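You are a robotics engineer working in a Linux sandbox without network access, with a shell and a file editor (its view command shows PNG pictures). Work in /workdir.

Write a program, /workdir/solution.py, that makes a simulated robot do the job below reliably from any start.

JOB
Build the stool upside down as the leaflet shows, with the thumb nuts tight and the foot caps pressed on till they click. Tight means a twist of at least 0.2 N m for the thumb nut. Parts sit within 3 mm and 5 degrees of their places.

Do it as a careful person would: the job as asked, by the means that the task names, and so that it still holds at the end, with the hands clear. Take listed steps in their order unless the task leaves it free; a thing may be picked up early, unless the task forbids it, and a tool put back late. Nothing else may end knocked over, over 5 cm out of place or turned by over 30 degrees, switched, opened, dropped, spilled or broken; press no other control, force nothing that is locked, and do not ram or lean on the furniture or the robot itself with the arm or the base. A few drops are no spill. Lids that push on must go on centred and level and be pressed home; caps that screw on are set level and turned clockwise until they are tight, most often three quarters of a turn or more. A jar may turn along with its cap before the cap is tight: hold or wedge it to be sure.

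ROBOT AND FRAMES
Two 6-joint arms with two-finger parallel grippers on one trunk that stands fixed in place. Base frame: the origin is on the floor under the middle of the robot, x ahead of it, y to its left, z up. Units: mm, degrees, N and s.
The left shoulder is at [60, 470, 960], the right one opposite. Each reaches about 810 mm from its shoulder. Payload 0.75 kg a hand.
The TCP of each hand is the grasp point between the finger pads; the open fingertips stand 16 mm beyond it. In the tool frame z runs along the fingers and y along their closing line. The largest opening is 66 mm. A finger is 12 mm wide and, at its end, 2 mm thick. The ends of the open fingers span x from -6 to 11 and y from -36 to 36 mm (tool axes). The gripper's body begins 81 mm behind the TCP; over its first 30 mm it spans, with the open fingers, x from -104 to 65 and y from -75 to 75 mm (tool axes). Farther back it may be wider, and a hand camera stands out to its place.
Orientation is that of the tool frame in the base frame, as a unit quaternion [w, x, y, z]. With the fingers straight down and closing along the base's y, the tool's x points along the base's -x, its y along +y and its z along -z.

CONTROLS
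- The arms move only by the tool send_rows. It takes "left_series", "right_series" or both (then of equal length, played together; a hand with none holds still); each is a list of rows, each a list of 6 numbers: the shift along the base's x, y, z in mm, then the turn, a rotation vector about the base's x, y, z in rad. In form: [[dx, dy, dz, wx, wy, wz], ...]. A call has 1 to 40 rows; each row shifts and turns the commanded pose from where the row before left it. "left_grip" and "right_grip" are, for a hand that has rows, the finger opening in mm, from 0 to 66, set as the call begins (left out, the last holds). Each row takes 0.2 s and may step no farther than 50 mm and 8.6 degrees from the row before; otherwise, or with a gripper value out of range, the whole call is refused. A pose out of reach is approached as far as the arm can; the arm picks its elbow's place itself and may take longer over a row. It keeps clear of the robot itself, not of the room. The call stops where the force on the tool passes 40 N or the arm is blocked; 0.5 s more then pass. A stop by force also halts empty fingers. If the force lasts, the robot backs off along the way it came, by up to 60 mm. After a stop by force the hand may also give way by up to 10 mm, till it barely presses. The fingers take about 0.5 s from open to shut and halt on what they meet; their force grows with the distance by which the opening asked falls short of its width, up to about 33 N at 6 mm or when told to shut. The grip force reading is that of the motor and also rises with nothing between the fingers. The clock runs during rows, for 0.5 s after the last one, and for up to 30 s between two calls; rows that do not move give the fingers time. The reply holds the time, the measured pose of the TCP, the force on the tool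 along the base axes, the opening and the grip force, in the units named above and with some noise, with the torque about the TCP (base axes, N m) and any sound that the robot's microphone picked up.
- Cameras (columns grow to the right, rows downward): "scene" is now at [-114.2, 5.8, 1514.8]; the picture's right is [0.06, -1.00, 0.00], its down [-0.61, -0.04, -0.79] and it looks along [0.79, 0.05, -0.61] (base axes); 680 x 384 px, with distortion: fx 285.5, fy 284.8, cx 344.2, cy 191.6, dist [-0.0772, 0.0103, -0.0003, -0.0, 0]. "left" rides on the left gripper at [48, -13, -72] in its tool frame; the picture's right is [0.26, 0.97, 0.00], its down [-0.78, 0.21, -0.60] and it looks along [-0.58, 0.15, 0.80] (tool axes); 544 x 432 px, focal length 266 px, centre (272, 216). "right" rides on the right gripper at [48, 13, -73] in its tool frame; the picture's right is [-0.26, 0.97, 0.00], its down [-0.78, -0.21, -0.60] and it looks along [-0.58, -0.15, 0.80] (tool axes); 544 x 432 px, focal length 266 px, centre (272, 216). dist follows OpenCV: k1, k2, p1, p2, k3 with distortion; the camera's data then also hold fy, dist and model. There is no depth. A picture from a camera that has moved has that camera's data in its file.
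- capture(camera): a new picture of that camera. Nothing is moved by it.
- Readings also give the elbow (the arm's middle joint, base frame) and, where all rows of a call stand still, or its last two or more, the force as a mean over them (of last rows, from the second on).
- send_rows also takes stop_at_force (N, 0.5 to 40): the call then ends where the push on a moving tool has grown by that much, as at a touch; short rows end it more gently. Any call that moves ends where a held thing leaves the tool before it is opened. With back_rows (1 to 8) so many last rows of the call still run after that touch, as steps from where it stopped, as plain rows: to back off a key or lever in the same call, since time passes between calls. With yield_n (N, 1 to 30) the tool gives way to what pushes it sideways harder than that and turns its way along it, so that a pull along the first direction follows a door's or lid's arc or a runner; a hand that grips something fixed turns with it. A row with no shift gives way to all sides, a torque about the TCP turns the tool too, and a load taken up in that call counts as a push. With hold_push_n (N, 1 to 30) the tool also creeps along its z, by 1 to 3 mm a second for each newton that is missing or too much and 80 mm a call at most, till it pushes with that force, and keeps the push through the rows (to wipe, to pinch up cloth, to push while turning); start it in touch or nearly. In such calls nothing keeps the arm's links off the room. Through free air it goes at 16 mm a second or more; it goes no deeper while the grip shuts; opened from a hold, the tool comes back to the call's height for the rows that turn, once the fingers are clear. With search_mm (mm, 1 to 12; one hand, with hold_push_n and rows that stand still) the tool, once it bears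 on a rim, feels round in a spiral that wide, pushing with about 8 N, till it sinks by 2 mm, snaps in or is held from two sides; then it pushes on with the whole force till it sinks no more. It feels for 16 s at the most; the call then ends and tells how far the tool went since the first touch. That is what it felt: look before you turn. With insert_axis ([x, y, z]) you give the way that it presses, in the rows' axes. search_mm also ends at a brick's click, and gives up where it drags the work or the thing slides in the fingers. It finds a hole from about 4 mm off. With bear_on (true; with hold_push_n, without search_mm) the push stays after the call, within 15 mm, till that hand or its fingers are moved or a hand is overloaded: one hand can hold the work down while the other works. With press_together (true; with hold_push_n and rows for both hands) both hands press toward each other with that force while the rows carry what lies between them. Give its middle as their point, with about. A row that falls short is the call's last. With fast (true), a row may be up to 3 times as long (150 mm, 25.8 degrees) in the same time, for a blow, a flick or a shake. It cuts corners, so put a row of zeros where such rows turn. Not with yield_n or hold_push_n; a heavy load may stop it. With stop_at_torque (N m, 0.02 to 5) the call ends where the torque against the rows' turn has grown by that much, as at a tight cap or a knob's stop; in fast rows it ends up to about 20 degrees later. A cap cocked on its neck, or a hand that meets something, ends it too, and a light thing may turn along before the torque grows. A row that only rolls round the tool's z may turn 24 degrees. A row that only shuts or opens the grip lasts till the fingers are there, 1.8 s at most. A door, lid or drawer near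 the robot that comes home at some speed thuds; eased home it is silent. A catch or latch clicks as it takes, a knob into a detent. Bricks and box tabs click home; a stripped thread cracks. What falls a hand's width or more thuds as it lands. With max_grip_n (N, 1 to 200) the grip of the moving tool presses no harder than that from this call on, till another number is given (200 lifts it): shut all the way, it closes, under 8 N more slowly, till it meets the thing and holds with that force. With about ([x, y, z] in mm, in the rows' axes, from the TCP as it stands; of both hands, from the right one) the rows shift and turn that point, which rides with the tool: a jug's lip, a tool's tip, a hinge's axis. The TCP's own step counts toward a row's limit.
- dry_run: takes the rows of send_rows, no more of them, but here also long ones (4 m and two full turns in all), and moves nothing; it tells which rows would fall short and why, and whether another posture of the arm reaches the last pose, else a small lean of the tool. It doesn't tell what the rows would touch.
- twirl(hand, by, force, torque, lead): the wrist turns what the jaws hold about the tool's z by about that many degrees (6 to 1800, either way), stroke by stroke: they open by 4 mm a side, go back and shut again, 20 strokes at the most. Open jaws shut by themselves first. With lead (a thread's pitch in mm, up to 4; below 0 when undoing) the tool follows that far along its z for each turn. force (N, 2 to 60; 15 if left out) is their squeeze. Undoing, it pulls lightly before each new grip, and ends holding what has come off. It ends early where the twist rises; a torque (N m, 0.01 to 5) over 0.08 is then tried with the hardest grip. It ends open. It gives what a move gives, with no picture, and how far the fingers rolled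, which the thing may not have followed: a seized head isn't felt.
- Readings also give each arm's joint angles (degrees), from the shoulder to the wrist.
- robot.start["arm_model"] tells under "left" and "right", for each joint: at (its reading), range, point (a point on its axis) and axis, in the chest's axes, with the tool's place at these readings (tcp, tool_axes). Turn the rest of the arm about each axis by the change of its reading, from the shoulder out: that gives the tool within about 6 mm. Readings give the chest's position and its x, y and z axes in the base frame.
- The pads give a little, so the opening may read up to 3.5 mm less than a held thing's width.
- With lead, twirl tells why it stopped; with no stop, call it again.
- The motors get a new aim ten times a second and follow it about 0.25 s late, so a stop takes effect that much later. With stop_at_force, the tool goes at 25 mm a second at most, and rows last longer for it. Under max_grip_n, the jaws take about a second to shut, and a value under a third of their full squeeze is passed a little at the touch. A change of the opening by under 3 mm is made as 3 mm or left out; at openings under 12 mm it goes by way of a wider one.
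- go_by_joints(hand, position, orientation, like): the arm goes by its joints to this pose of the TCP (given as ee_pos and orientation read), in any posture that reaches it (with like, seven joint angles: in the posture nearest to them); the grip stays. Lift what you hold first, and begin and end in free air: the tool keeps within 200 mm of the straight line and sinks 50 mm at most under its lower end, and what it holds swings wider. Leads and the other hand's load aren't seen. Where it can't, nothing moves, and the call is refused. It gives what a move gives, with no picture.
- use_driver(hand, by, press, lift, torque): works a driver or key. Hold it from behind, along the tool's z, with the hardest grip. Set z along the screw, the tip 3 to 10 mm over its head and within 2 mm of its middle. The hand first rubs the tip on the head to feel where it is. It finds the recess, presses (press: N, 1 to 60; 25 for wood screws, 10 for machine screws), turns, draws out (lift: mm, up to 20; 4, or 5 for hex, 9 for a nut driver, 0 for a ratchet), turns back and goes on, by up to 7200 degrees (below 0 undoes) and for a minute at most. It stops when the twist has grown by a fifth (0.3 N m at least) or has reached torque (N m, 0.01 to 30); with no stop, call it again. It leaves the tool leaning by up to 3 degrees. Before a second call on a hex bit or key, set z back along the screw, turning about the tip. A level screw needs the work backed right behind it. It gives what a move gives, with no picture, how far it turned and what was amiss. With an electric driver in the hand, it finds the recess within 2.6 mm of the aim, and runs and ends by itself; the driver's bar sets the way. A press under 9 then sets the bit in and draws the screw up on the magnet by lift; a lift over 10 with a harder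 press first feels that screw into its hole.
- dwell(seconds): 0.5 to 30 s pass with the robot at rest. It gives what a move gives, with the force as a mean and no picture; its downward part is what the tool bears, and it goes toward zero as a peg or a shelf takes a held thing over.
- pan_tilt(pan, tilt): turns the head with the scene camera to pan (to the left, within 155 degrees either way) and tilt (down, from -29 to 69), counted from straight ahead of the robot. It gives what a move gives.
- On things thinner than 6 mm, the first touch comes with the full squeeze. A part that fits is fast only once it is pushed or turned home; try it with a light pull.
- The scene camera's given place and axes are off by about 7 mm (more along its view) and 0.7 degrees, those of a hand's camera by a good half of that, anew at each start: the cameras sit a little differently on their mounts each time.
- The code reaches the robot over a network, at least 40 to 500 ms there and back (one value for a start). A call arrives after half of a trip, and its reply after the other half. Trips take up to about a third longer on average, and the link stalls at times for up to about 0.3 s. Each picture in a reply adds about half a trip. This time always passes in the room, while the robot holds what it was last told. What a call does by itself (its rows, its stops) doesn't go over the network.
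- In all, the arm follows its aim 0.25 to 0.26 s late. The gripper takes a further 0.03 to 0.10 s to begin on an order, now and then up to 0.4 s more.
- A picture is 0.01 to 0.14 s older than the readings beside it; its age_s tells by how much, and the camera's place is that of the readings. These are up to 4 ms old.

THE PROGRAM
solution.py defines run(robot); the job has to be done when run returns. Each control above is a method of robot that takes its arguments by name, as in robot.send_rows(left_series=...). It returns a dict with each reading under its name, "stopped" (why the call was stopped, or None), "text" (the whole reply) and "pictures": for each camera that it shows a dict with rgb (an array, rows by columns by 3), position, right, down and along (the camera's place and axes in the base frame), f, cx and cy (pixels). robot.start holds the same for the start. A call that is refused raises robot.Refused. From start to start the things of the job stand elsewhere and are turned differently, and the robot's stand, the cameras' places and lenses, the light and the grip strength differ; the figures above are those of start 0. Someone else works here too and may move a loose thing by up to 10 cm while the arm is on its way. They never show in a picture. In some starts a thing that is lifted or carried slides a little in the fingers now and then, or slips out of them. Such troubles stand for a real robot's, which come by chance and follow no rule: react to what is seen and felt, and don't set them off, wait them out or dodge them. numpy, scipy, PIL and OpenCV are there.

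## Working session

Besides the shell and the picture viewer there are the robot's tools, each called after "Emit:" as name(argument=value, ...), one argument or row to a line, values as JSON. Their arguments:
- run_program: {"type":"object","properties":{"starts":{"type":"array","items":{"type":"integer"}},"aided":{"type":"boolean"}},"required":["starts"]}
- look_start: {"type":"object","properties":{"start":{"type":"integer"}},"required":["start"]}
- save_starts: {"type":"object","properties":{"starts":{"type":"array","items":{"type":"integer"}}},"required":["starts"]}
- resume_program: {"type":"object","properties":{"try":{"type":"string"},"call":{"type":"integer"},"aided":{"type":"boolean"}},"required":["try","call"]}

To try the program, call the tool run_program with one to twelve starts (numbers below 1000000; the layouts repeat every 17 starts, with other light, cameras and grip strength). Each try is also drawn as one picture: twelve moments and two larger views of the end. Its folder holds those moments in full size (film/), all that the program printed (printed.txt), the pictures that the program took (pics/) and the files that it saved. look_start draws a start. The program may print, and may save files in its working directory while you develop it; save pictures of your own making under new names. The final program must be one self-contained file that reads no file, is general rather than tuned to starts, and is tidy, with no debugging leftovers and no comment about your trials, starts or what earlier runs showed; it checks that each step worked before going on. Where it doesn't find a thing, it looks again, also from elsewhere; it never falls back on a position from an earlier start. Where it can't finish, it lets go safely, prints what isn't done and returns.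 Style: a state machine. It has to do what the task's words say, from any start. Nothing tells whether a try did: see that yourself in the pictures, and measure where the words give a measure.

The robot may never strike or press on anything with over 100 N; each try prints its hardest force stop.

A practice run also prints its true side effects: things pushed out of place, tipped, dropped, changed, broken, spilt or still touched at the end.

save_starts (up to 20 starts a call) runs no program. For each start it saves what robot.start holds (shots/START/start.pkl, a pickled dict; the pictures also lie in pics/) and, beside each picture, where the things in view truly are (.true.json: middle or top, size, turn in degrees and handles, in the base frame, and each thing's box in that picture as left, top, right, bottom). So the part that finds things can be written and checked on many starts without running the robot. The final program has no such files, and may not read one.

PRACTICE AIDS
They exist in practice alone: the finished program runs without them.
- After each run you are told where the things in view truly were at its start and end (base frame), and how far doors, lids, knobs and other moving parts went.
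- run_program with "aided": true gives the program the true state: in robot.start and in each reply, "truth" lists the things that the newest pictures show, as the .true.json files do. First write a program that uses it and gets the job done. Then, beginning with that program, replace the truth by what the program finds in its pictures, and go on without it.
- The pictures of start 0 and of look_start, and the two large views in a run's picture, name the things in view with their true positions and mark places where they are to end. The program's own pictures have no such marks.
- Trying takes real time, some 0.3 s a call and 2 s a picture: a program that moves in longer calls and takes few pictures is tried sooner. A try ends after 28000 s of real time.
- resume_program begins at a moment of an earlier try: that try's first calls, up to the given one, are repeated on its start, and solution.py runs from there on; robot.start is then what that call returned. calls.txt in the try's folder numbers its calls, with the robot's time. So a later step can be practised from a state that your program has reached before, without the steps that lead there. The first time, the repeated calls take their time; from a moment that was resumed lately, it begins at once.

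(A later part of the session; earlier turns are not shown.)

```bash
cd /workdir; cat src/h_world.py
```

```text
# ---------------------------------------------------------------- the things on the table

STOCK = {SEAT: 1, RACK: 1, LEG: 4, STRAP: 2, NUT: 4, CAP: 4, WASHER: 4}
WORK_AREA = np.array([215.0, 950, -720, 720])
RESTING, ASKEW = spread((5, 5, 0.15), 0.1, 4), spread((5, 5, 4), 5, 5)


def overlap(area, centre, reach):
    return np.clip(np.repeat(centre[:2], 2) + reach * np.array([-1, 1, -1, 1]), np.repeat(area[::2], 2), np.repeat(area[1::2], 2))


class World:
    """Keeps track of the things from picture to picture."""

    def __init__(self):
        self.belief = Belief()
        self.table = Thing(Pose(None, (0, 0, TABLE_Z)))
        self.belief.add(self.table, spread((0, 0, 3), 0))
        self.things, self.fallen, self.outline, self.grain = [], [], None, 0.0
        self.last_seen = {}

    @property
    def seat(self):
        return next(iter(self.of(SEAT)), None)

    def of(self, kind):
        return [t for t in self.things if t.kind is kind]

    def short_of(self):
        return [kind for kind, count in STOCK.items() if sum(t.kind is kind for t in self.things + self.fallen) < count]

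    def add(self, kind, place, sigmas):
        thing = Thing(place, None, kind)
        self.belief.add(thing, np.zeros(6))
        self.things.append(thing)
        self.lay(thing, place, sigmas)
        return thing

    def lay(self, thing, place, sigmas):
        bearer = self.seat if thing.kind is not SEAT and self.over_seat(place(thing.kind.middle)) else self.table
        self.belief.hand_over(thing, bearer, bearer.place.inv * place, sigmas)

    def forget(self, thing):
        self.last_seen[thing.kind] = thing.place(thing.kind.middle)
        self.things = [t for t in self.things if t is not thing and t.bearer is not thing]

    def lose(self, thing):
        self.forget(thing)
        self.miss(thing.kind)

    def miss(self, kind):
        """Notes that a thing of this kind lies somewhere about the place where one was last seen, any way up."""
        near = self.last_seen.get(kind, self.seat.place.t)
        self.fallen.append(Thing(Pose(None, (*near[:2], self.level(near) + kind.blot_height)), None, kind))

    def over_seat(self, points):
        return self.seat is not None and abs(self.seat.place.inv(points)[..., :2]).max(-1) < SEAT_HALF

    def inside_table(self, points):
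        """How far these points lie within the table's edge."""
        return -np.max(points[..., :2] @ self.outline[:, :2].T + self.outline[:, 2], -1)

    def lies_flat(self, thing):
        """Whether it lies on a surface, not on a peg."""
        return (thing.bearer is not self.table or thing.pose.t[2] < PEG_TOP / 2) and not thing.tipped

    def astray(self, thing):
        """Whether a leg or a strap has come to lie on something where it is in the way."""
        return not thing.kind.small and (thing.tipped or thing.bearer is self.seat or thing.kind is LEG and thing.pose.t[2] > 4)

    def level(self, point):
        """The height of the table or the seat below this point."""
        return self.table.place.t[2] + SEAT_TOP * self.over_seat(point)

    def ground(self, kind, point):
        """How high above the table a thing of this kind lies at this point."""
        if kind is not SEAT and self.over_seat(point):
            return SEAT_TOP
        if kind is WASHER and any(np.all(abs(t.place.inv(point)[:2]) < (100, 18)) for t in self.of(RACK)):
            return PEG_TOP
        if kind is STRAP and (len(self.of(REST)) < 2 or any(np.linalg.norm((t.place.t - point)[:2]) < 35 for t in self.of(REST))):
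            return REST_TOP
        return 0.0

    def in_view(self, picture, thing):
        """The share of the thing that nothing hides."""
        points = thing.place(thing.kind.inside)
        shown = picture.shows(picture.project(points))
        for other in self.things:
            if other is not thing:
                for part in other.shape[:4]:
                    if isinstance(part, Solid):
                        shown &= ~part.hides(other.place.inv(points), other.place.inv(picture.pose.t))
        return shown.mean()

    def study(self, picture, camera, reach):
        """Learns from a picture where the things within reach are, and which have gone or come. Returns their support."""
        near = [t for t in self.things if t.shape and np.linalg.norm(t.place.t - picture.pose.t) < reach + 150 * (t.kind is SEAT)]
        near = [t for t in near if picture.shows(picture.project(t.place(t.kind.inside)), -40).any()]
        self._take_bearings(picture, camera, near)
        support = self.belief.fit(picture, camera, near, near)
        parts = [t for t in support if t is self.seat or t.bearer is self.seat and not t.loose]
        if len(parts) > 1 and self.stool_support(support) < 0.45 and self._doubt(camera) < 1.0:
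            support.update(self._find_stool(picture, camera, parts, near))
        sure = any(s >= t.kind.least_support for t, s in support.items()) or self._doubt(camera) < 1.0
        if sure:
            anew = [t for t in near if t.loose and not t.tipped and self._review(picture, t, support.get(t))]
            anew += self._discover(picture, reach)
            support.update(self.belief.fit(picture, camera, anew, near + anew))
        if support.get(self.seat, 0) > SEAT.least_support and not any(t.bearer is self.seat for t in self.of(LEG)):
            self.grain += grain(picture, self.seat.place)
        return support

    def find_in_hand(self, picture, arm, play, support):
        """Looks for a held thing where it may have slid or swung in the fingers. Returns its support."""
        thing, grip = arm.held, arm.place * Pose(None, GRIP)
        up = max([*thing.pose.r.T, *-thing.pose.r.T], key=grip.r[2].dot)
        axes = np.array([up, unit(np.cross(Y, up)), Y])

        def moves(tries):
            return grip * Pose(turn(np.radians(tries[:, 2:] @ axes[1:]))) * Pose(None, tries[:, :2] @ axes[:2]) * grip.inv

        swing = 25 if thing.kind in (LEG, STRAP) else 12
        place = hunt(picture, [thing], moves, (-play[0], -play[1], -4, -swing), (2, play[1], 4, swing)) * thing.place
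        place, better, _ = fit_alone([picture], thing.kind, place, spread((2, 0.12, 2), 3), (), grip)
        dbg("  in hand", "%.2f -> %.2f" % (support, better), D((arm.place.inv * place).minus(thing.pose)))  #DBG
        if better < max(support + 0.15, 0.53):
            return support
        self.belief.hand_over(thing, arm, arm.place.inv * place, spread((1, 0.3, 1), 1.5), GRIP)
        return self.belief.fit(picture, arm.camera, [thing], [thing]).get(thing, 0.0)

    def stool_support(self, support):
        return max((s for t, s in support.items() if t is self.seat or t.bearer is self.seat and not t.loose), default=0.0)

    def _find_stool(self, picture, camera, parts, near):
        """Looks for the stool where it may have been dragged to. Returns the support of the things if it is found."""
        seat, before, middle = self.seat, self.seat.pose, Pose(None, self.seat.place.t)
        move = hunt(picture, parts, lambda tries: middle * Pose(about(2, tries[:, 2]), tries * (1, 1, 0)) * middle.inv, (-22, -22, -6), (22, 22, 6))
        seat.pose = self.table.place.inv * move * seat.place
        self.belief.loosen(seat, spread((1.5, 1.5, 0), 0, 0.7))
        support = self.belief.fit(picture, camera, parts, near, 0.52)
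        dbg("  stool", D(seat.pose.minus(before)), " ".join("%s %.2f" % (t.kind.name[:4], s) for t, s in support.items()))  #DBG
        if self.stool_support(support) < 0.52:
            seat.pose = before
            return {}
        return {**support, **self.belief.fit(picture, camera, [t for t in near if t not in parts], near)}

    def _doubt(self, camera):
        """By how many degrees the camera may be turned from where it is thought to look."""
        rates = camera.rates(camera.place.t, len(self.belief.cov))[3:]
        return math.degrees(np.sqrt(np.trace(rates @ self.belief.cov @ rates.T)))

    def _take_bearings(self, picture, camera, things):
        doubt, marks = self._doubt(camera), [t for t in things if t.kind in (SEAT, LEG, STRAP, RACK) and t.loose]
        if doubt > 1.8 and marks:
            found, likely = coarse_turn(picture, marks, min(2.2 * doubt, 14))
            dbg("  bearings", "%.1f" % doubt, np.degrees(found), likely)  #DBG
            if likely:
                self.belief.observe(camera.rates(camera.place.t, len(self.belief.cov))[3:], found, np.radians([1.0] * 3))
                picture.pose = camera.place

    def _review(self, picture, thing, support):
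        """Looks for a thing that the picture does not bear out. Tells whether it was found elsewhere."""
        if thing not in self.things or self.in_view(picture, thing) < (0.25 if thing.kind is SEAT else 0.6):
            return False
        others = [t for t in self.things if t is not thing and t.bearer is not thing and t.kind not in (SEAT, RACK, REST)]
        claim(picture, [t for t in others if t.kind.paint == thing.kind.paint or thing.kind.paint == "wood"])
        suits = likeness(picture, thing.kind, thing.place) / picture.shows(picture.project(thing.place(thing.kind.inside))).mean()
        claim(picture, others)
        support = support or 0.0
        fair = support >= thing.kind.least_support and (suits > 0.3 or thing.kind is SEAT)
        if fair and (support > 0.5 or thing.kind is SEAT):
            return self._sort_again(picture, thing, others)
        area = overlap(WORK_AREA, thing.place.t, 25 if fair else 130)
        for kind, place, sigmas, better in self._sightings(picture, thing.kind, area, others):
            if better > (support + 0.12) * fair and (kind is thing.kind or np.linalg.norm(place.t - thing.place.t) < 12):
                turned_by = wrap(place.yaw - thing.place.yaw, kind.period) if kind.period else 0
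                dbg("  found again", thing.kind.name, thing.place.t, "->", kind.name, place.t, "%.0f" % turned_by, support, "%.2f %.2f" % (suits, better))  #DBG
                thing.kind = kind
                self.lay(thing, Pose.flat(*place.t, thing.place.yaw + turned_by), sigmas)
                return True
        if suits < 0.25 and not fair and support < 0.5 and thing.kind is not SEAT and all(t.kind.small for t in self.fallen):
            dbg("  gone", thing.kind.name, thing.place.t, support, "%.2f" % suits)  #DBG
            self.forget(thing)
        return False

    def _sort_again(self, picture, thing, others):
        """Tells nut from cap anew when this is the clearest view of it yet."""
        clarity = self._clarity(picture, thing.place)
        if thing.kind not in (NUT, CAP) or clarity < 1.1 * thing.clarity or self.in_view(picture, thing) < 1:
            return False
        thing.clarity = clarity
        kind, place, _ = self._nut_or_cap(picture, thing.place, others)
        if kind is thing.kind and (kind is NUT or abs(wrap(place.yaw - thing.place.yaw, 90)) < 8):
            return False
        dbg("  sorted again", thing.kind.name, "->", kind.name, place.t)  #DBG
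        thing.kind = kind
        self.lay(thing, place, RESTING)
        return True

    @staticmethod
    def _clarity(picture, place):
        sight = picture.pose.t - place.t
        return picture.f * sight[2] / (sight @ sight)

    @staticmethod
    def _nut_or_cap(picture, place, others):
        screens = [(t.shape, t.place) for t in others if np.linalg.norm(t.place.t - place.t) < 250]
        nut = fit_alone([picture], NUT, place, spread((5, 5, 0), 0), screens)
        caps = [fit_alone([picture], CAP, Pose.flat(*place.t, place.yaw + yaw), spread((5, 5, 0), 0, 15), screens) for yaw in (0, 30, 60)]
        cap = max(caps, key=lambda fit: fit[2])
        dbg("  nut/cap", place.t, "clar %.2f hole %.2f nut %.2f %.2f cap %.2f %.2f" % (World._clarity(picture, place), hole_depth(picture, nut[0]), *nut[1:], *cap[1:]))  #DBG
        return (NUT, *nut[:2]) if hole_depth(picture, nut[0]) + nut[2] - cap[2] > 0.08 else (CAP, *cap[:2])

    def _sightings(self, picture, kind, area, others):
        """Things of this kind that the picture shows in the area, besides the others: kind, place, spread and support."""
        levels = {0.0, self.ground(kind, np.r_[area[::2], 0]), *(self.ground(kind, t.place.t) for t in self.things)}
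        hits = [p for level in levels for p in spot(picture, kind, area, self.table.place.t[2] + level, 0.4 if kind is SEAT else 0.55)[:12]
                if self.ground(kind, p.t) == level and self.inside_table(p(kind.middle)) > 8]
        screens = [(t.shape, t.place) for t in others]
        for place in sorted(hits, key=lambda p: -likeness(picture, kind, p)):
            if likeness(picture, kind, place) < (0.4 if kind is SEAT else 0.55):
                continue
            sort = kind
            if kind in (NUT, CAP):
                sort, place, support = self._nut_or_cap(picture, place, others)
            else:
                starts = [place * Pose.flat(*kind.middle, yaw) * Pose(None, -kind.middle) for yaw in ((0, 90, 180, 270) if kind is LEG else (0,))]
                place, support, _ = max((fit_alone([picture], kind, p, spread((5, 5, 0), 0, 8), screens) for p in starts), key=lambda fit: fit[2])
            dbg("  sighting", sort.name, place.t, "sup %.2f like %.2f shine %.2f" % (support, likeness(picture, kind, place), shine(picture, kind, place)))  #DBG
            if kind is SEAT or (support > 0.45 and self._shade_suits(picture, kind, place)):
                yield sort, place, ASKEW if kind is not SEAT and self.over_seat(place.t) else RESTING, support

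    @staticmethod
    def _shade_suits(picture, kind, place):
        return {"black": shine(picture, kind, place) < -0.15, "steel": shine(picture, kind, place) > -0.2}.get(kind.paint, True)

    def _discover(self, picture, reach):
        """Adds the things that the picture shows and that are still wanting."""
        found, area = [], overlap(WORK_AREA, picture.pose.t, reach)
        for kind in dict.fromkeys(NUT if kind is CAP else kind for kind in self.short_of()):
            if kind.small and (picture.pose.t[2] > 1300 or self.fallen):
                continue
            others = [t for t in self.things if t.kind not in (SEAT, RACK, REST)]
            claim(picture, others)
            for sort, place, sigmas, support in self._sightings(picture, kind, area, others):
                if np.linalg.norm(place.t - picture.pose.t) > reach or kind is NUT and self._taken(place.t):
                    continue
                thing = self.add(sort, place, sigmas)
                dbg("  new", sort.name, place.t, "%.0f" % place.yaw, "%.2f" % support)  #DBG
                thing.clarity = self._clarity(picture, place)
                if sort is STRAP and len(self.of(REST)) < 2:
                    self.add(REST, place.shifted(-REST_TOP * Z), np.zeros(6))
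                found.append(thing)
                others.append(thing)
                claim(picture, others)
                if kind is not NUT and kind not in self.short_of():
                    break
        return found

    def _taken(self, point):
        """Whether one of the larger things on the table stands at this point."""
        return any(np.all(abs(t.place.inv(point) - t.kind.middle)[:2] < (t.kind.corners.max(0) - t.kind.middle)[:2] + 6)
                   for t in self.things if t.kind in (REST, RACK, STRAP, LEG))

    def hints(self, picture):
        """Where to look for what is wanting: at its last place, at dark spots in the head's picture, at things of which there are too many."""
        short = self.short_of()
        claim(picture, [t for t in self.things if t.kind is not SEAT])
        spots = [p.t for p in spot(picture, NUT, WORK_AREA, TABLE_Z, 0.5) if self.inside_table(p.t) > 8 and not self._taken(p.t)]
        doubted = [t for t in self.things if t.loose and len(self.of(t.kind)) > STOCK.get(t.kind, 9) or t.kind is RACK and WASHER in short]
        last = [self.last_seen[kind] for kind in short if kind.small and kind in self.last_seen]
        return [*last, *spots[:6] * (NUT in short or CAP in short), *(t.place.t for t in sorted(doubted, key=lambda t: t.clarity))]

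    def traces(self, picture, kind):
        """Where the picture shows something that may be a fallen part of this kind."""
        claim(picture, [t for t in self.things if t.kind.paint in (kind.paint, "black", "steel")], 2)
        for box in SEAT.boxes[1:]:
            picture.cover(picture.claimed, self.seat.place(grid(*box)))
        floor = picture.on_level(np.indices(picture.size).T, self.table.place.t[2])
        picture.claimed[~table_top(picture) & (self.inside_table(floor) < 25) & kind.small] = 1
        level = self.table.place.t[2] + kind.blot_height
        low, high = blots(picture, kind, level + 3), blots(picture, kind, level + SEAT_TOP + 5)
        points = np.vstack([low[~self.over_seat(low)], high[self.over_seat(high)]])
        return points[self.inside_table(points) > 5]

    def find_fallen(self, pictures, thing, near):
        """Works out from several pictures how a fallen part lies near this point. Tells whether it is there."""
        screens = [(t.shape, t.place) for t in self.things if np.linalg.norm(t.place.t - near) < 200 + thing.kind.radius]
        kind, floor, on_stud = thing.kind, self.table.place.t[2], False
        if kind.small:
            centre = centre_of_blot(pictures, kind, near)
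            on_stud = np.linalg.norm((self.seat.place.inv(centre) - STUDS)[:, :2], axis=1).min() < 6
            kinds = [k for k in STOCK if k.small and k.paint == kind.paint and len(self.of(k)) < STOCK[k]]
            options = [(*size_up(pictures, k, centre, screens, on_stud), k) for k in kinds or [kind]]
            closeness, support, place, kind = max(options, key=lambda option: option[0])
        else:
            closeness, support, place = locate(pictures, kind, near, screens, floor)
        dbg("  sized up", kind.name, "%.2f %.2f lean %.0f" % (closeness, support, place.lean), place(kind.middle))  #DBG
        if (support < 0.25 if on_stud else closeness < 0.2 or support < 0.42) or place(kind.hull)[:, 2].min() < floor - 4:
            return False
        for lost in [t for t in self.fallen if t.kind is kind][:1]:
            self.fallen.remove(lost)
        self.add(kind, place, spread(1.5, 4 if place.lean > 5 and kind.small else 1, 4)).clarity = np.inf
        return thing not in self.fallen

    def chart(self, picture):
        """Takes the table's outline and the leaflet's place from a picture of the whole table."""
        self.outline = table_outline(picture)
        for place in spot(picture, LEAFLET, (450, 1000, -500, 500), TABLE_Z, 0.7)[:1]:
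            self.add(LEAFLET, place, np.zeros(6))
```

```bash
cd /workdir; cat src/f_find.py src/e_parts.py
```

```text
# ---------------------------------------------------------------- spotting things in a picture

def tint(picture, paint, points):
    """From 1 where the picture shows this paint at these points to -1 where it shows another; 0 where it can't tell."""
    pixels = picture.project(points)
    shade = read_at(picture.paint[paint], pixels) * (read_at(picture.claimed, pixels) == 0)
    return np.clip(3 * shade - 1, -1, 1) * picture.shows(pixels)


def claim(picture, things, margin=1):
    """Sets aside the pixels that these things account for."""
    picture.claimed[:] = 0
    for thing in things:
        for box in thing.kind.boxes:
            picture.cover(picture.claimed, thing.place(grid(*box)), margin)


def likeness(picture, kind, pose):
    """How well the colours in the picture suit a thing at this pose, up to 1."""
    return (tint(picture, kind.paint, pose(kind.inside)).mean(-1) - tint(picture, kind.paint, pose(kind.outside)).mean(-1)) / 2


def contrast(picture, kind, near, poses, reach):
    """For each of many poses near one, how well the colour changes across the thing's outline, within so many pixels."""
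    total = np.zeros(poses.t.shape[:-1])
    for paint, points, normals in Edges(picture, kind.shape, near, 2, step=5.0).rims:
        pixels = picture.project(poses(points))
        inner, outer = (read_at(picture.shade(paint, reach / 2.5), pixels + side * reach * normals / 2) for side in (-1, 1))
        total += np.sum((inner - outer) * picture.shows(pixels), -1)
    return total


def hunt(picture, things, moves, low, high):
    """Of the moves made from numbers between these bounds, the one after which the things' outlines suit the picture best."""
    dice, found = np.random.default_rng(0), Pose()
    tries = dice.uniform(low, high, (3000, len(low)))
    for reach in (9, 6, 4, 2.5):
        moved = moves(tries)
        best = np.argsort(-sum(contrast(picture, t.kind, found * t.place, moved * t.place, reach) for t in things))[:int(8 * reach)]
        found = moved[best[0]]
        tries = np.clip(dice.normal(tries[dice.choice(best, 1500)], reach * np.subtract(high, low) / 200), low, high)
    return found


def shine(picture, kind, pose):
    """How much lighter than its surroundings a thing at this pose is, as a logarithm."""
    inside, outside = (np.median(read_at(picture.grey, picture.project(pose(points)))) for points in (kind.inside, kind.outside))
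    return math.log(inside / outside)


def spot(picture, kind, area, level, least):
    """Likely poses of upright things of this kind in an area (x0, x1, y0, y1) at this height, the likeliest first."""
    probes = np.vstack([kind.inside, kind.outside])
    weights = np.r_[np.full(len(kind.inside), 0.5 / len(kind.inside)), np.full(len(kind.outside), -0.5 / len(kind.outside))]
    radius = np.linalg.norm(probes[:, :2], axis=1).max()
    step = float(np.clip(radius / 30, 2.5, 5))
    pad = int(radius / step) + 1
    xs, ys = (np.arange(low - pad * step, high + pad * step, step) for low, high in np.reshape(area, (2, 2)))
    floor = np.stack(np.meshgrid(xs, ys, [level], indexing="ij"), -1)[:, :, 0]
    layers = {z: tint(picture, kind.paint, floor + z * Z).astype(np.float32) for z in np.unique(probes[:, 2])}
    rows, columns = len(xs) - 2 * pad, len(ys) - 2 * pad
    yaws = np.arange(0, kind.period, math.degrees(2 * step / radius)) if radius > 40 else np.zeros(1)
    best, best_yaw = np.full((2, rows, columns), -1, np.float32)
    for yaw in yaws:
        places = np.round(probes @ about(2, yaw).T[:, :2] / step).astype(int) + pad
        total = np.zeros((rows, columns), np.float32)
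        for (i, j), z, weight in zip(places, probes[:, 2], weights.tolist()):
            total += weight * layers[z][i:i + rows, j:j + columns]
        best_yaw[total > best] = yaw
        best = np.maximum(best, total)
    found = []
    apart = 1.4 * np.min(np.ptp(kind.corners, axis=0)[:2]) / 2 + 4
    for i, j in sorted(np.argwhere((best == ndimage.maximum_filter(best, 5)) & (best > least)), key=lambda k: -best[tuple(k)]):
        pose = Pose.flat(*floor[i + pad, j + pad], best_yaw[i, j])
        if all(np.linalg.norm(pose.t - other.t) > apart for other in found):
            found.append(pose)
    return found


def fit_alone(pictures, kind, pose, sigmas, screens=(), pivot=None):
    """Fits one shape, free by so much in the pivot's frame, to pictures whose cameras are known.
    Returns its pose, its support, and how close the fit is."""
    start, pivot = pose, pivot or Pose(None, pose.t)
    root = np.linalg.inv(carried(pivot.r, pose.t - pivot.t) * np.maximum(sigmas, 1e-5))
    prior = root.T @ root
    for reach in (5, 3, 2, 2):
        found = [(Edges(picture, kind.shape, pose, reach, screens, 2.0), picture) for picture in pictures]
        found = [(edges, picture) for edges, picture in found if edges.expected >= 12 and len(edges.points) >= 5]
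        if not found:
            return pose, 0.0, 0.0
        for scale in (0.5, 0.3):
            normal, pull = map(sum, zip(*(edges.equations(picture, pose, reach * scale) for edges, picture in found)))
            pose = pose.nudged(-np.linalg.solve(normal + prior, pull + prior @ pose.minus(start)))
    return pose, *np.mean([(edges.support(picture, pose), edges.closeness(picture, pose)) for edges, picture in found], 0)


def blots(picture, kind, level):
    """The middles, at this height, of the unclaimed patches of a thing's paint that are not too large or small for it."""
    mask = (picture.paint[kind.paint] > 0.45) & (picture.claimed == 0) & (picture.blocked == 0)
    _, _, stats, pixels = cv2.connectedComponentsWithStats(cv2.morphologyEx(mask.astype(np.uint8), cv2.MORPH_OPEN, np.ones((2, 2))))
    points = picture.on_level(pixels[1:], level)
    scale = picture.pose.inv(points)[:, 2] / picture.f
    areas, spans = stats[1:, cv2.CC_STAT_AREA] * scale ** 2, stats[1:, 2:4].max(1) * scale
    if kind.small:
        return points[(areas > (25 if kind is WASHER else 130)) & (spans > 11) & (spans < 75)]
    return points[(areas > 600) & (spans > 35) & (spans < 330)]


def unclaimed(picture, kind, near, blur):
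    """Where the picture shows the thing's paint and nothing accounts for it, blurred by so many mm at this point."""
    paint = picture.paint[kind.paint] * (picture.claimed == 0) * (picture.blocked == 0)
    return cv2.GaussianBlur(paint.astype(np.float32), (0, 0), picture.f * blur / np.linalg.norm(near - picture.pose.t))


def centre_of_blot(pictures, kind, near):
    """The point near this one at which all the pictures show an unclaimed patch of the thing's paint."""
    points, score = near + grid(range(-24, 25, 2), range(-24, 25, 2), range(-20, 31, 2)), 0
    for picture in pictures:
        inner, outer = (unclaimed(picture, kind, near, share * kind.radius) for share in (0.4, 1.1))
        score += read_at(inner - outer, picture.project(points))
    return points[np.argmax(score)]


def size_up(pictures, kind, centre, screens, upright):
    """The way in which a small thing most likely lies about this point: how close it fits, its support and its pose."""
    found = []
    for stances in kind.stances[:1 if upright else None]:
        tries = []
        for stance in stances:
            place = Pose(stance, centre) * Pose(None, -kind.middle)
            moved = place.shifted(grid(range(-4, 5, 2), range(-4, 5, 2), range(-8, 7, 2)))
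            score = sum(contrast(picture, kind, place, moved, 4) for picture in pictures)
            tries.append((score.max(), Pose(stance, moved.t[np.argmax(score)])))
        for _, place in sorted(tries, key=lambda option: -option[0])[:12]:
            fits = [fit_alone([picture], kind, place, spread(1.2, 0, 5), screens, Pose(None, place(kind.middle))) for picture in pictures]
            place = place.nudged(np.mean([fit[0].minus(place) for fit in fits], 0) * (1, 1, 1, 0, 0, 1))
            unusual = round(place.lean) % 90 > 0
            found.append((np.mean([fit[2] for fit in fits]) - 0.02 * unusual, np.mean([fit[1] for fit in fits]), place))
    size_up.all = sorted(found, key=lambda option: -option[0])  #DBG
    return max(found, key=lambda option: option[0])


def locate(pictures, kind, near, screens, floor):
    """The way in which a large thing most likely lies near this point: how close it fits, its support and its pose."""
    dice, beads = np.random.default_rng(0), thing_beads(kind, Pose())
    headings, spins = dice.uniform(0, 360, (2, 1, 12000))
    r = about(2, headings) @ about(1, (115 if kind is LEG else 45) * dice.random(12000) ** 2) @ about(2, spins)
    centre = beads[:, 3] @ beads[:, :3] / beads[:, 3].sum()
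    t = np.r_[near[:2], floor] + dice.normal(0, (30, 30, 20), r.shape[:-1])
    for stage, blur in enumerate(np.geomspace(16, 2.5, 14)):
        t[..., 2] = np.maximum(t[..., 2], floor - ((kind.corners - centre) @ r[..., 2, :, None]).min((-2, -1)))
        points = Pose(r, t)(beads[:, :3] - centre)
        score = sum(np.sqrt(read_at(unclaimed(p, kind, near, blur), p.project(points))) for p in pictures) @ beads[:, 3]
        if stage:
            rows = np.argsort(-score.max(1))[:60 - 4 * stage]
            best = rows, score[rows].argmax(1)
        else:
            best = 0, np.argsort(-score[0])[:60]
        r, t = r[best], t[best]
        places, steps = Pose(r, t) * Pose(None, -centre), dice.normal(0, 0.6 * blur, (len(t), 80, 6)) * np.linspace(0, 1.5, 80)[:, None]
        r, t = turn(steps[..., 3:].reshape(-1, 3) / 60).reshape(len(t), -1, 3, 3) @ r[:, None], t[:, None] + steps[..., :3]

    def refined(place, tilt):
        place, support, closeness = fit_alone(pictures, kind, place, spread(6, tilt, 8), screens, Pose(None, place(centre)))
        return closeness + 0.04 * (tilt < 1), support, place, tilt

    fits = [refined(places[k], 8) for k in range(len(t))] + [refined(places[k].levelled(centre), 0.02) for k in range(2)]
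    for count in (5, 3, 2, 2, 1):
        fits = [refined(*fit[2:]) for fit in sorted(fits, key=lambda fit: -fit[0])[:count]]
    return fits[0][:3]


def hole_depth(picture, pose):
    """How much darker the middle of a nut's top is than the face around it."""
    ring, middle = (read_at(picture.paint["dark"], picture.project(pose(along(circle(r), NUT_TOP, 12)))) for r in (8, 1.2))
    return np.percentile(middle, 70) - np.percentile(ring, 75)


def coarse_turn(picture, things, reach):
    """The turn of the camera, of so many degrees at most, after which the colours suit these things best; and if they do."""
    best = np.zeros(3)
    for step in (reach / 5, reach / 20):
        turns = best + np.radians(step) * grid(*[range(-5, 6)] * 3)
        moved = Pose(turn(turns).swapaxes(-1, -2), picture.pose.t) * Pose(None, -picture.pose.t)
        score = sum(likeness(picture, t.kind, moved * t.place) * len(t.kind.inside) for t in things)
        best = turns[np.argmax(score - 150 * np.sum(turns ** 2, 1))]
    return best, score.max() > 30


def table_top(picture):
    """Which pixels show the green table top, or something that stands before it."""
    green = ((picture.paint["green"] > 0.5) & ~picture.bluish & (picture.grey > 0.3 * picture.level)).astype(np.uint8)
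    _, labels, stats, _ = cv2.connectedComponentsWithStats(cv2.morphologyEx(green, cv2.MORPH_OPEN, np.ones((5, 5))))
    areas, top = stats[1:, cv2.CC_STAT_AREA], np.zeros_like(green)
    if len(areas):
        pixels = np.argwhere(np.isin(labels, 1 + np.flatnonzero(areas > 0.3 * areas.max())))[:, ::-1]
        cv2.fillConvexPoly(top, cv2.convexHull(pixels.astype(np.int32)), 1)
    return top > 0


def table_outline(picture):
    """The lines that bound the table top, each as its outward normal and offset."""
    corners = cv2.convexHull(np.argwhere(table_top(picture))[:, ::-1].astype(np.int32))[:, 0]
    return spatial.ConvexHull(picture.on_level(corners, TABLE_Z)[:, :2]).equations


def grain(picture, seat):
    """Above zero where the wood's grain runs along the seat's x, below where it runs along its y."""
    marks = np.arange(-120.0, 121, 3)
    pixels = picture.project(seat(grid(marks, marks, [SEAT_TOP]))).reshape(len(marks), -1, 2)
    shade = cv2.GaussianBlur(read_at(picture.paint["dark"], pixels), (0, 0), 0.8)
    shown = ndimage.binary_erosion(picture.shows(pixels), iterations=3)
    if shown.sum() < 1000:
        return 0.0
    along_x, along_y = (np.median(abs(slope[shown])) for slope in np.gradient(shade))
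    return np.log(along_y / along_x) * shown.mean()


# ---------------------------------------------------------------- the parts

SEAT_HALF, SEAT_TOP, STUD_TOP, STUD_AT, POST_AT = 150.0, 22.0, 42.0, 70.0, 125.0
POST_TOP, PLATE_TOP, STRAP_TOP, WASHER_TOP, NUT_TOP, CAP_TOP, CAP_DEPTH = 178.0, 3.0, 5.0, 2.0, 17.0, 24.0, 18.0
REST_TOP, PEG_TOP, PEGS = 14.0, 18.0, (-75, -25, 25, 75)
PLATE_HOLE = np.array([55.0, 55.0, 0.0])
CORNERS = np.array([(-1, -1), (1, -1), (1, 1), (-1, 1)])
STUDS = np.c_[CORNERS * STUD_AT, np.full(4, 33.0)]


class Kind:
    """A kind of thing: its shape, the boxes that it fills, points inside and outside by which it is spotted,
    and, if it is small, the ways it can come to lie after a fall (leans, each with the span of its headings)."""

    def __init__(self, name, period, boxes, shape=(), paint=None, inside=(), outside=(), leans=()):
        self.name, self.period, self.shape, self.paint = name, period, shape, paint
        self.boxes = np.array(boxes, float).reshape(-1, 3, 2)
        self.inside, self.outside = (np.vstack(p) if p else None for p in (inside, outside))
        self.corners = np.vstack([grid(*box) for box in self.boxes])
        self.hull = np.vstack([part.corners for part in shape if isinstance(part, Solid)] or [self.corners])
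        self.middle = (self.corners.min(0) + self.corners.max(0)) / 2
        self.radius = np.linalg.norm((self.corners - self.middle)[:, :2], axis=1).max()
        self.stances = [about(2, np.arange(0, span, 15)) @ about(1, lean) for lean, span in leans]
        self.small, self.blot_height = bool(leans), min(self.middle[2], 35)
        self.least_support = 0.2 if paint == "black" else 0.3


def seat_kind():
    levels = [(2, 0), (0, 2), (0, SEAT_TOP - 2), (2, SEAT_TOP)]
    shape = [Solid([(rounded_square(SEAT_HALF - inset, 12 - inset), z) for inset, z in levels], "wood")]
    boxes = [(-SEAT_HALF, SEAT_HALF, -SEAT_HALF, SEAT_HALF, 0, SEAT_TOP)]
    for x, y in CORNERS * STUD_AT:
        shape.append(turned([(3, SEAT_TOP), (3, STUD_TOP - 0.8), (2.2, STUD_TOP)], "steel", (x, y), 16))
        boxes.append((x - 3, x + 3, y - 3, y + 3, SEAT_TOP, STUD_TOP))
    for corner, place in itertools.product(CORNERS, ((125, 49), (49, 125))):
        shape.append(turned([(2, SEAT_TOP), (2, 29), (0.8, 31)], "steel", corner * place, 8))
    return Kind("seat", 90, boxes, shape, "wood", [along(rounded_square(142, 12), SEAT_TOP, 40), along(circle(50), SEAT_TOP, 8)],
                [along(rounded_square(165, 20), 11, 40)])


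def leg_kind():
    plate = np.array([[8, 8], [82, 8], [82, 66], [66, 82], [8, 82]], float)
    shape = [prism(rounded_square(8, 1.2, 2), 0, POST_TOP, "gold"),
             prism(oblong(8, 88, -7.8, 7.8), 0, 15.8, "gold"), prism(oblong(-7.8, 7.8, 8, 88), 0, 15.8, "gold"),
             prism(plate, 0, PLATE_TOP, "gold"), Hole(circle(3.4, PLATE_HOLE[:2]), PLATE_TOP, "gold"),
             Hole(circle(2.3, (76, 0)), 16, "gold"), Hole(circle(2.3, (0, 76)), 16, "gold")]
    boxes = [(-8, 8, -8, 8, 0, POST_TOP), (8, 88, -8, 8, 0, 16), (-8, 8, 8, 88, 0, 16), (8, 82, 8, 82, 0, PLATE_TOP)]
    inside = [grid([0], [0], range(30, 171, 10)), along(oblong(0, 73, 0, 73), 6, 20), along(circle(18, (38, 38)), 6, 4)]
    outside = [along(oblong(-22, 98, -22, 98), 6, 28), grid((-15, 15), (-15, 15), (90, 130, 170))]
    return Kind("leg", 360, boxes, shape, "gold", inside, outside)


SEAT, LEG = seat_kind(), leg_kind()
STRAP = Kind("strap", 180, (-85, 85, -12, 12, 0, STRAP_TOP),
             [prism(oblong(-85, 85, -12, 12), 0, STRAP_TOP, "black", False),
              *(Hole(circle(4.4, (x, 0)), STRAP_TOP, "black") for x in (-STUD_AT, STUD_AT))],
             "black", [along(oblong(-80, 80, -7, 7), 4, 30)], [along(oblong(-93, 93, -20, 20), 4, 40)])
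WASHER = Kind("washer", 0, (-9, 9, -9, 9, 0, WASHER_TOP),
              [turned([(10, 0), (10, WASHER_TOP)], "steel"), Hole(circle(3.5), WASHER_TOP, "steel"), Hole(circle(3.5), 0, "steel", -1)],
              "steel", [along(circle(7), 2, 12)], [along(circle(14), 2, 16)], ((0, 1), (20, 360), (55, 360), (90, 180)))
NUT = Kind("nut", 0, (-12, 12, -12, 12, 0, NUT_TOP),
           [turned([(12, 5), (12.9, 6), (12.9, NUT_TOP - 1), (12, NUT_TOP)], "black"), turned([(7.5, 0), (7.5, 5)], "black"),
            Hole(circle(3.7), NUT_TOP, "black"), Hole(circle(3.5), 0, "black", -1)],
           "black", [along(circle(9), 12, 12), along(circle(4), 12, 4)], [along(circle(23), 12, 20)],
           ((0, 1), (15, 360), (42, 360), (90, 360), (135, 360), (165, 360), (180, 1)))
CAP = Kind("cap", 90, (-11, 11, -11, 11, 0, CAP_TOP),
           [Solid([(oblong(-half, half, -half, half), z) for half, z in ((11, 0), (11, CAP_TOP - 2), (9.5, CAP_TOP))], "black", True),
            Hole(oblong(-8.5, 8.5, -8.5, 8.5), 0, "black", -1)],
           "black", [NUT.inside], [NUT.outside], ((0, 90), (15, 360), (75, 360), (90, 360), (105, 360), (165, 360), (180, 90)))
RACK = Kind("washer board", 180, [(-100, 100, -18, 18, 0, 6), *((x - 4, x + 4, -4, 4, 0, 21) for x in PEGS)],
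            [prism(oblong(-100, 100, -18, 18), 0, 6, "wood", False)],
            "wood", [along(oblong(-95, 95, -12, 12), 6, 30)], [along(oblong(-110, 110, -28, 28), 6, 40)])
REST = Kind("strap rest", 180, [(x - 7, x + 7, -30, 30, 0, REST_TOP) for x in (-46, 46)])
LEAFLET = Kind("leaflet", 360, [(15 * k, 130 - 15 * k, -212, 212, 100 * k, 100 * k + 100) for k in range(3)], (), "steel",
               [grid([3], np.linspace(-200, 200, 21), [8]), grid([10], (-204, -198, 198, 204), [30])],
               [grid([-12], np.linspace(-200, 200, 21), [0]), grid([10], (-232, -222, 222, 232), [30])])
```

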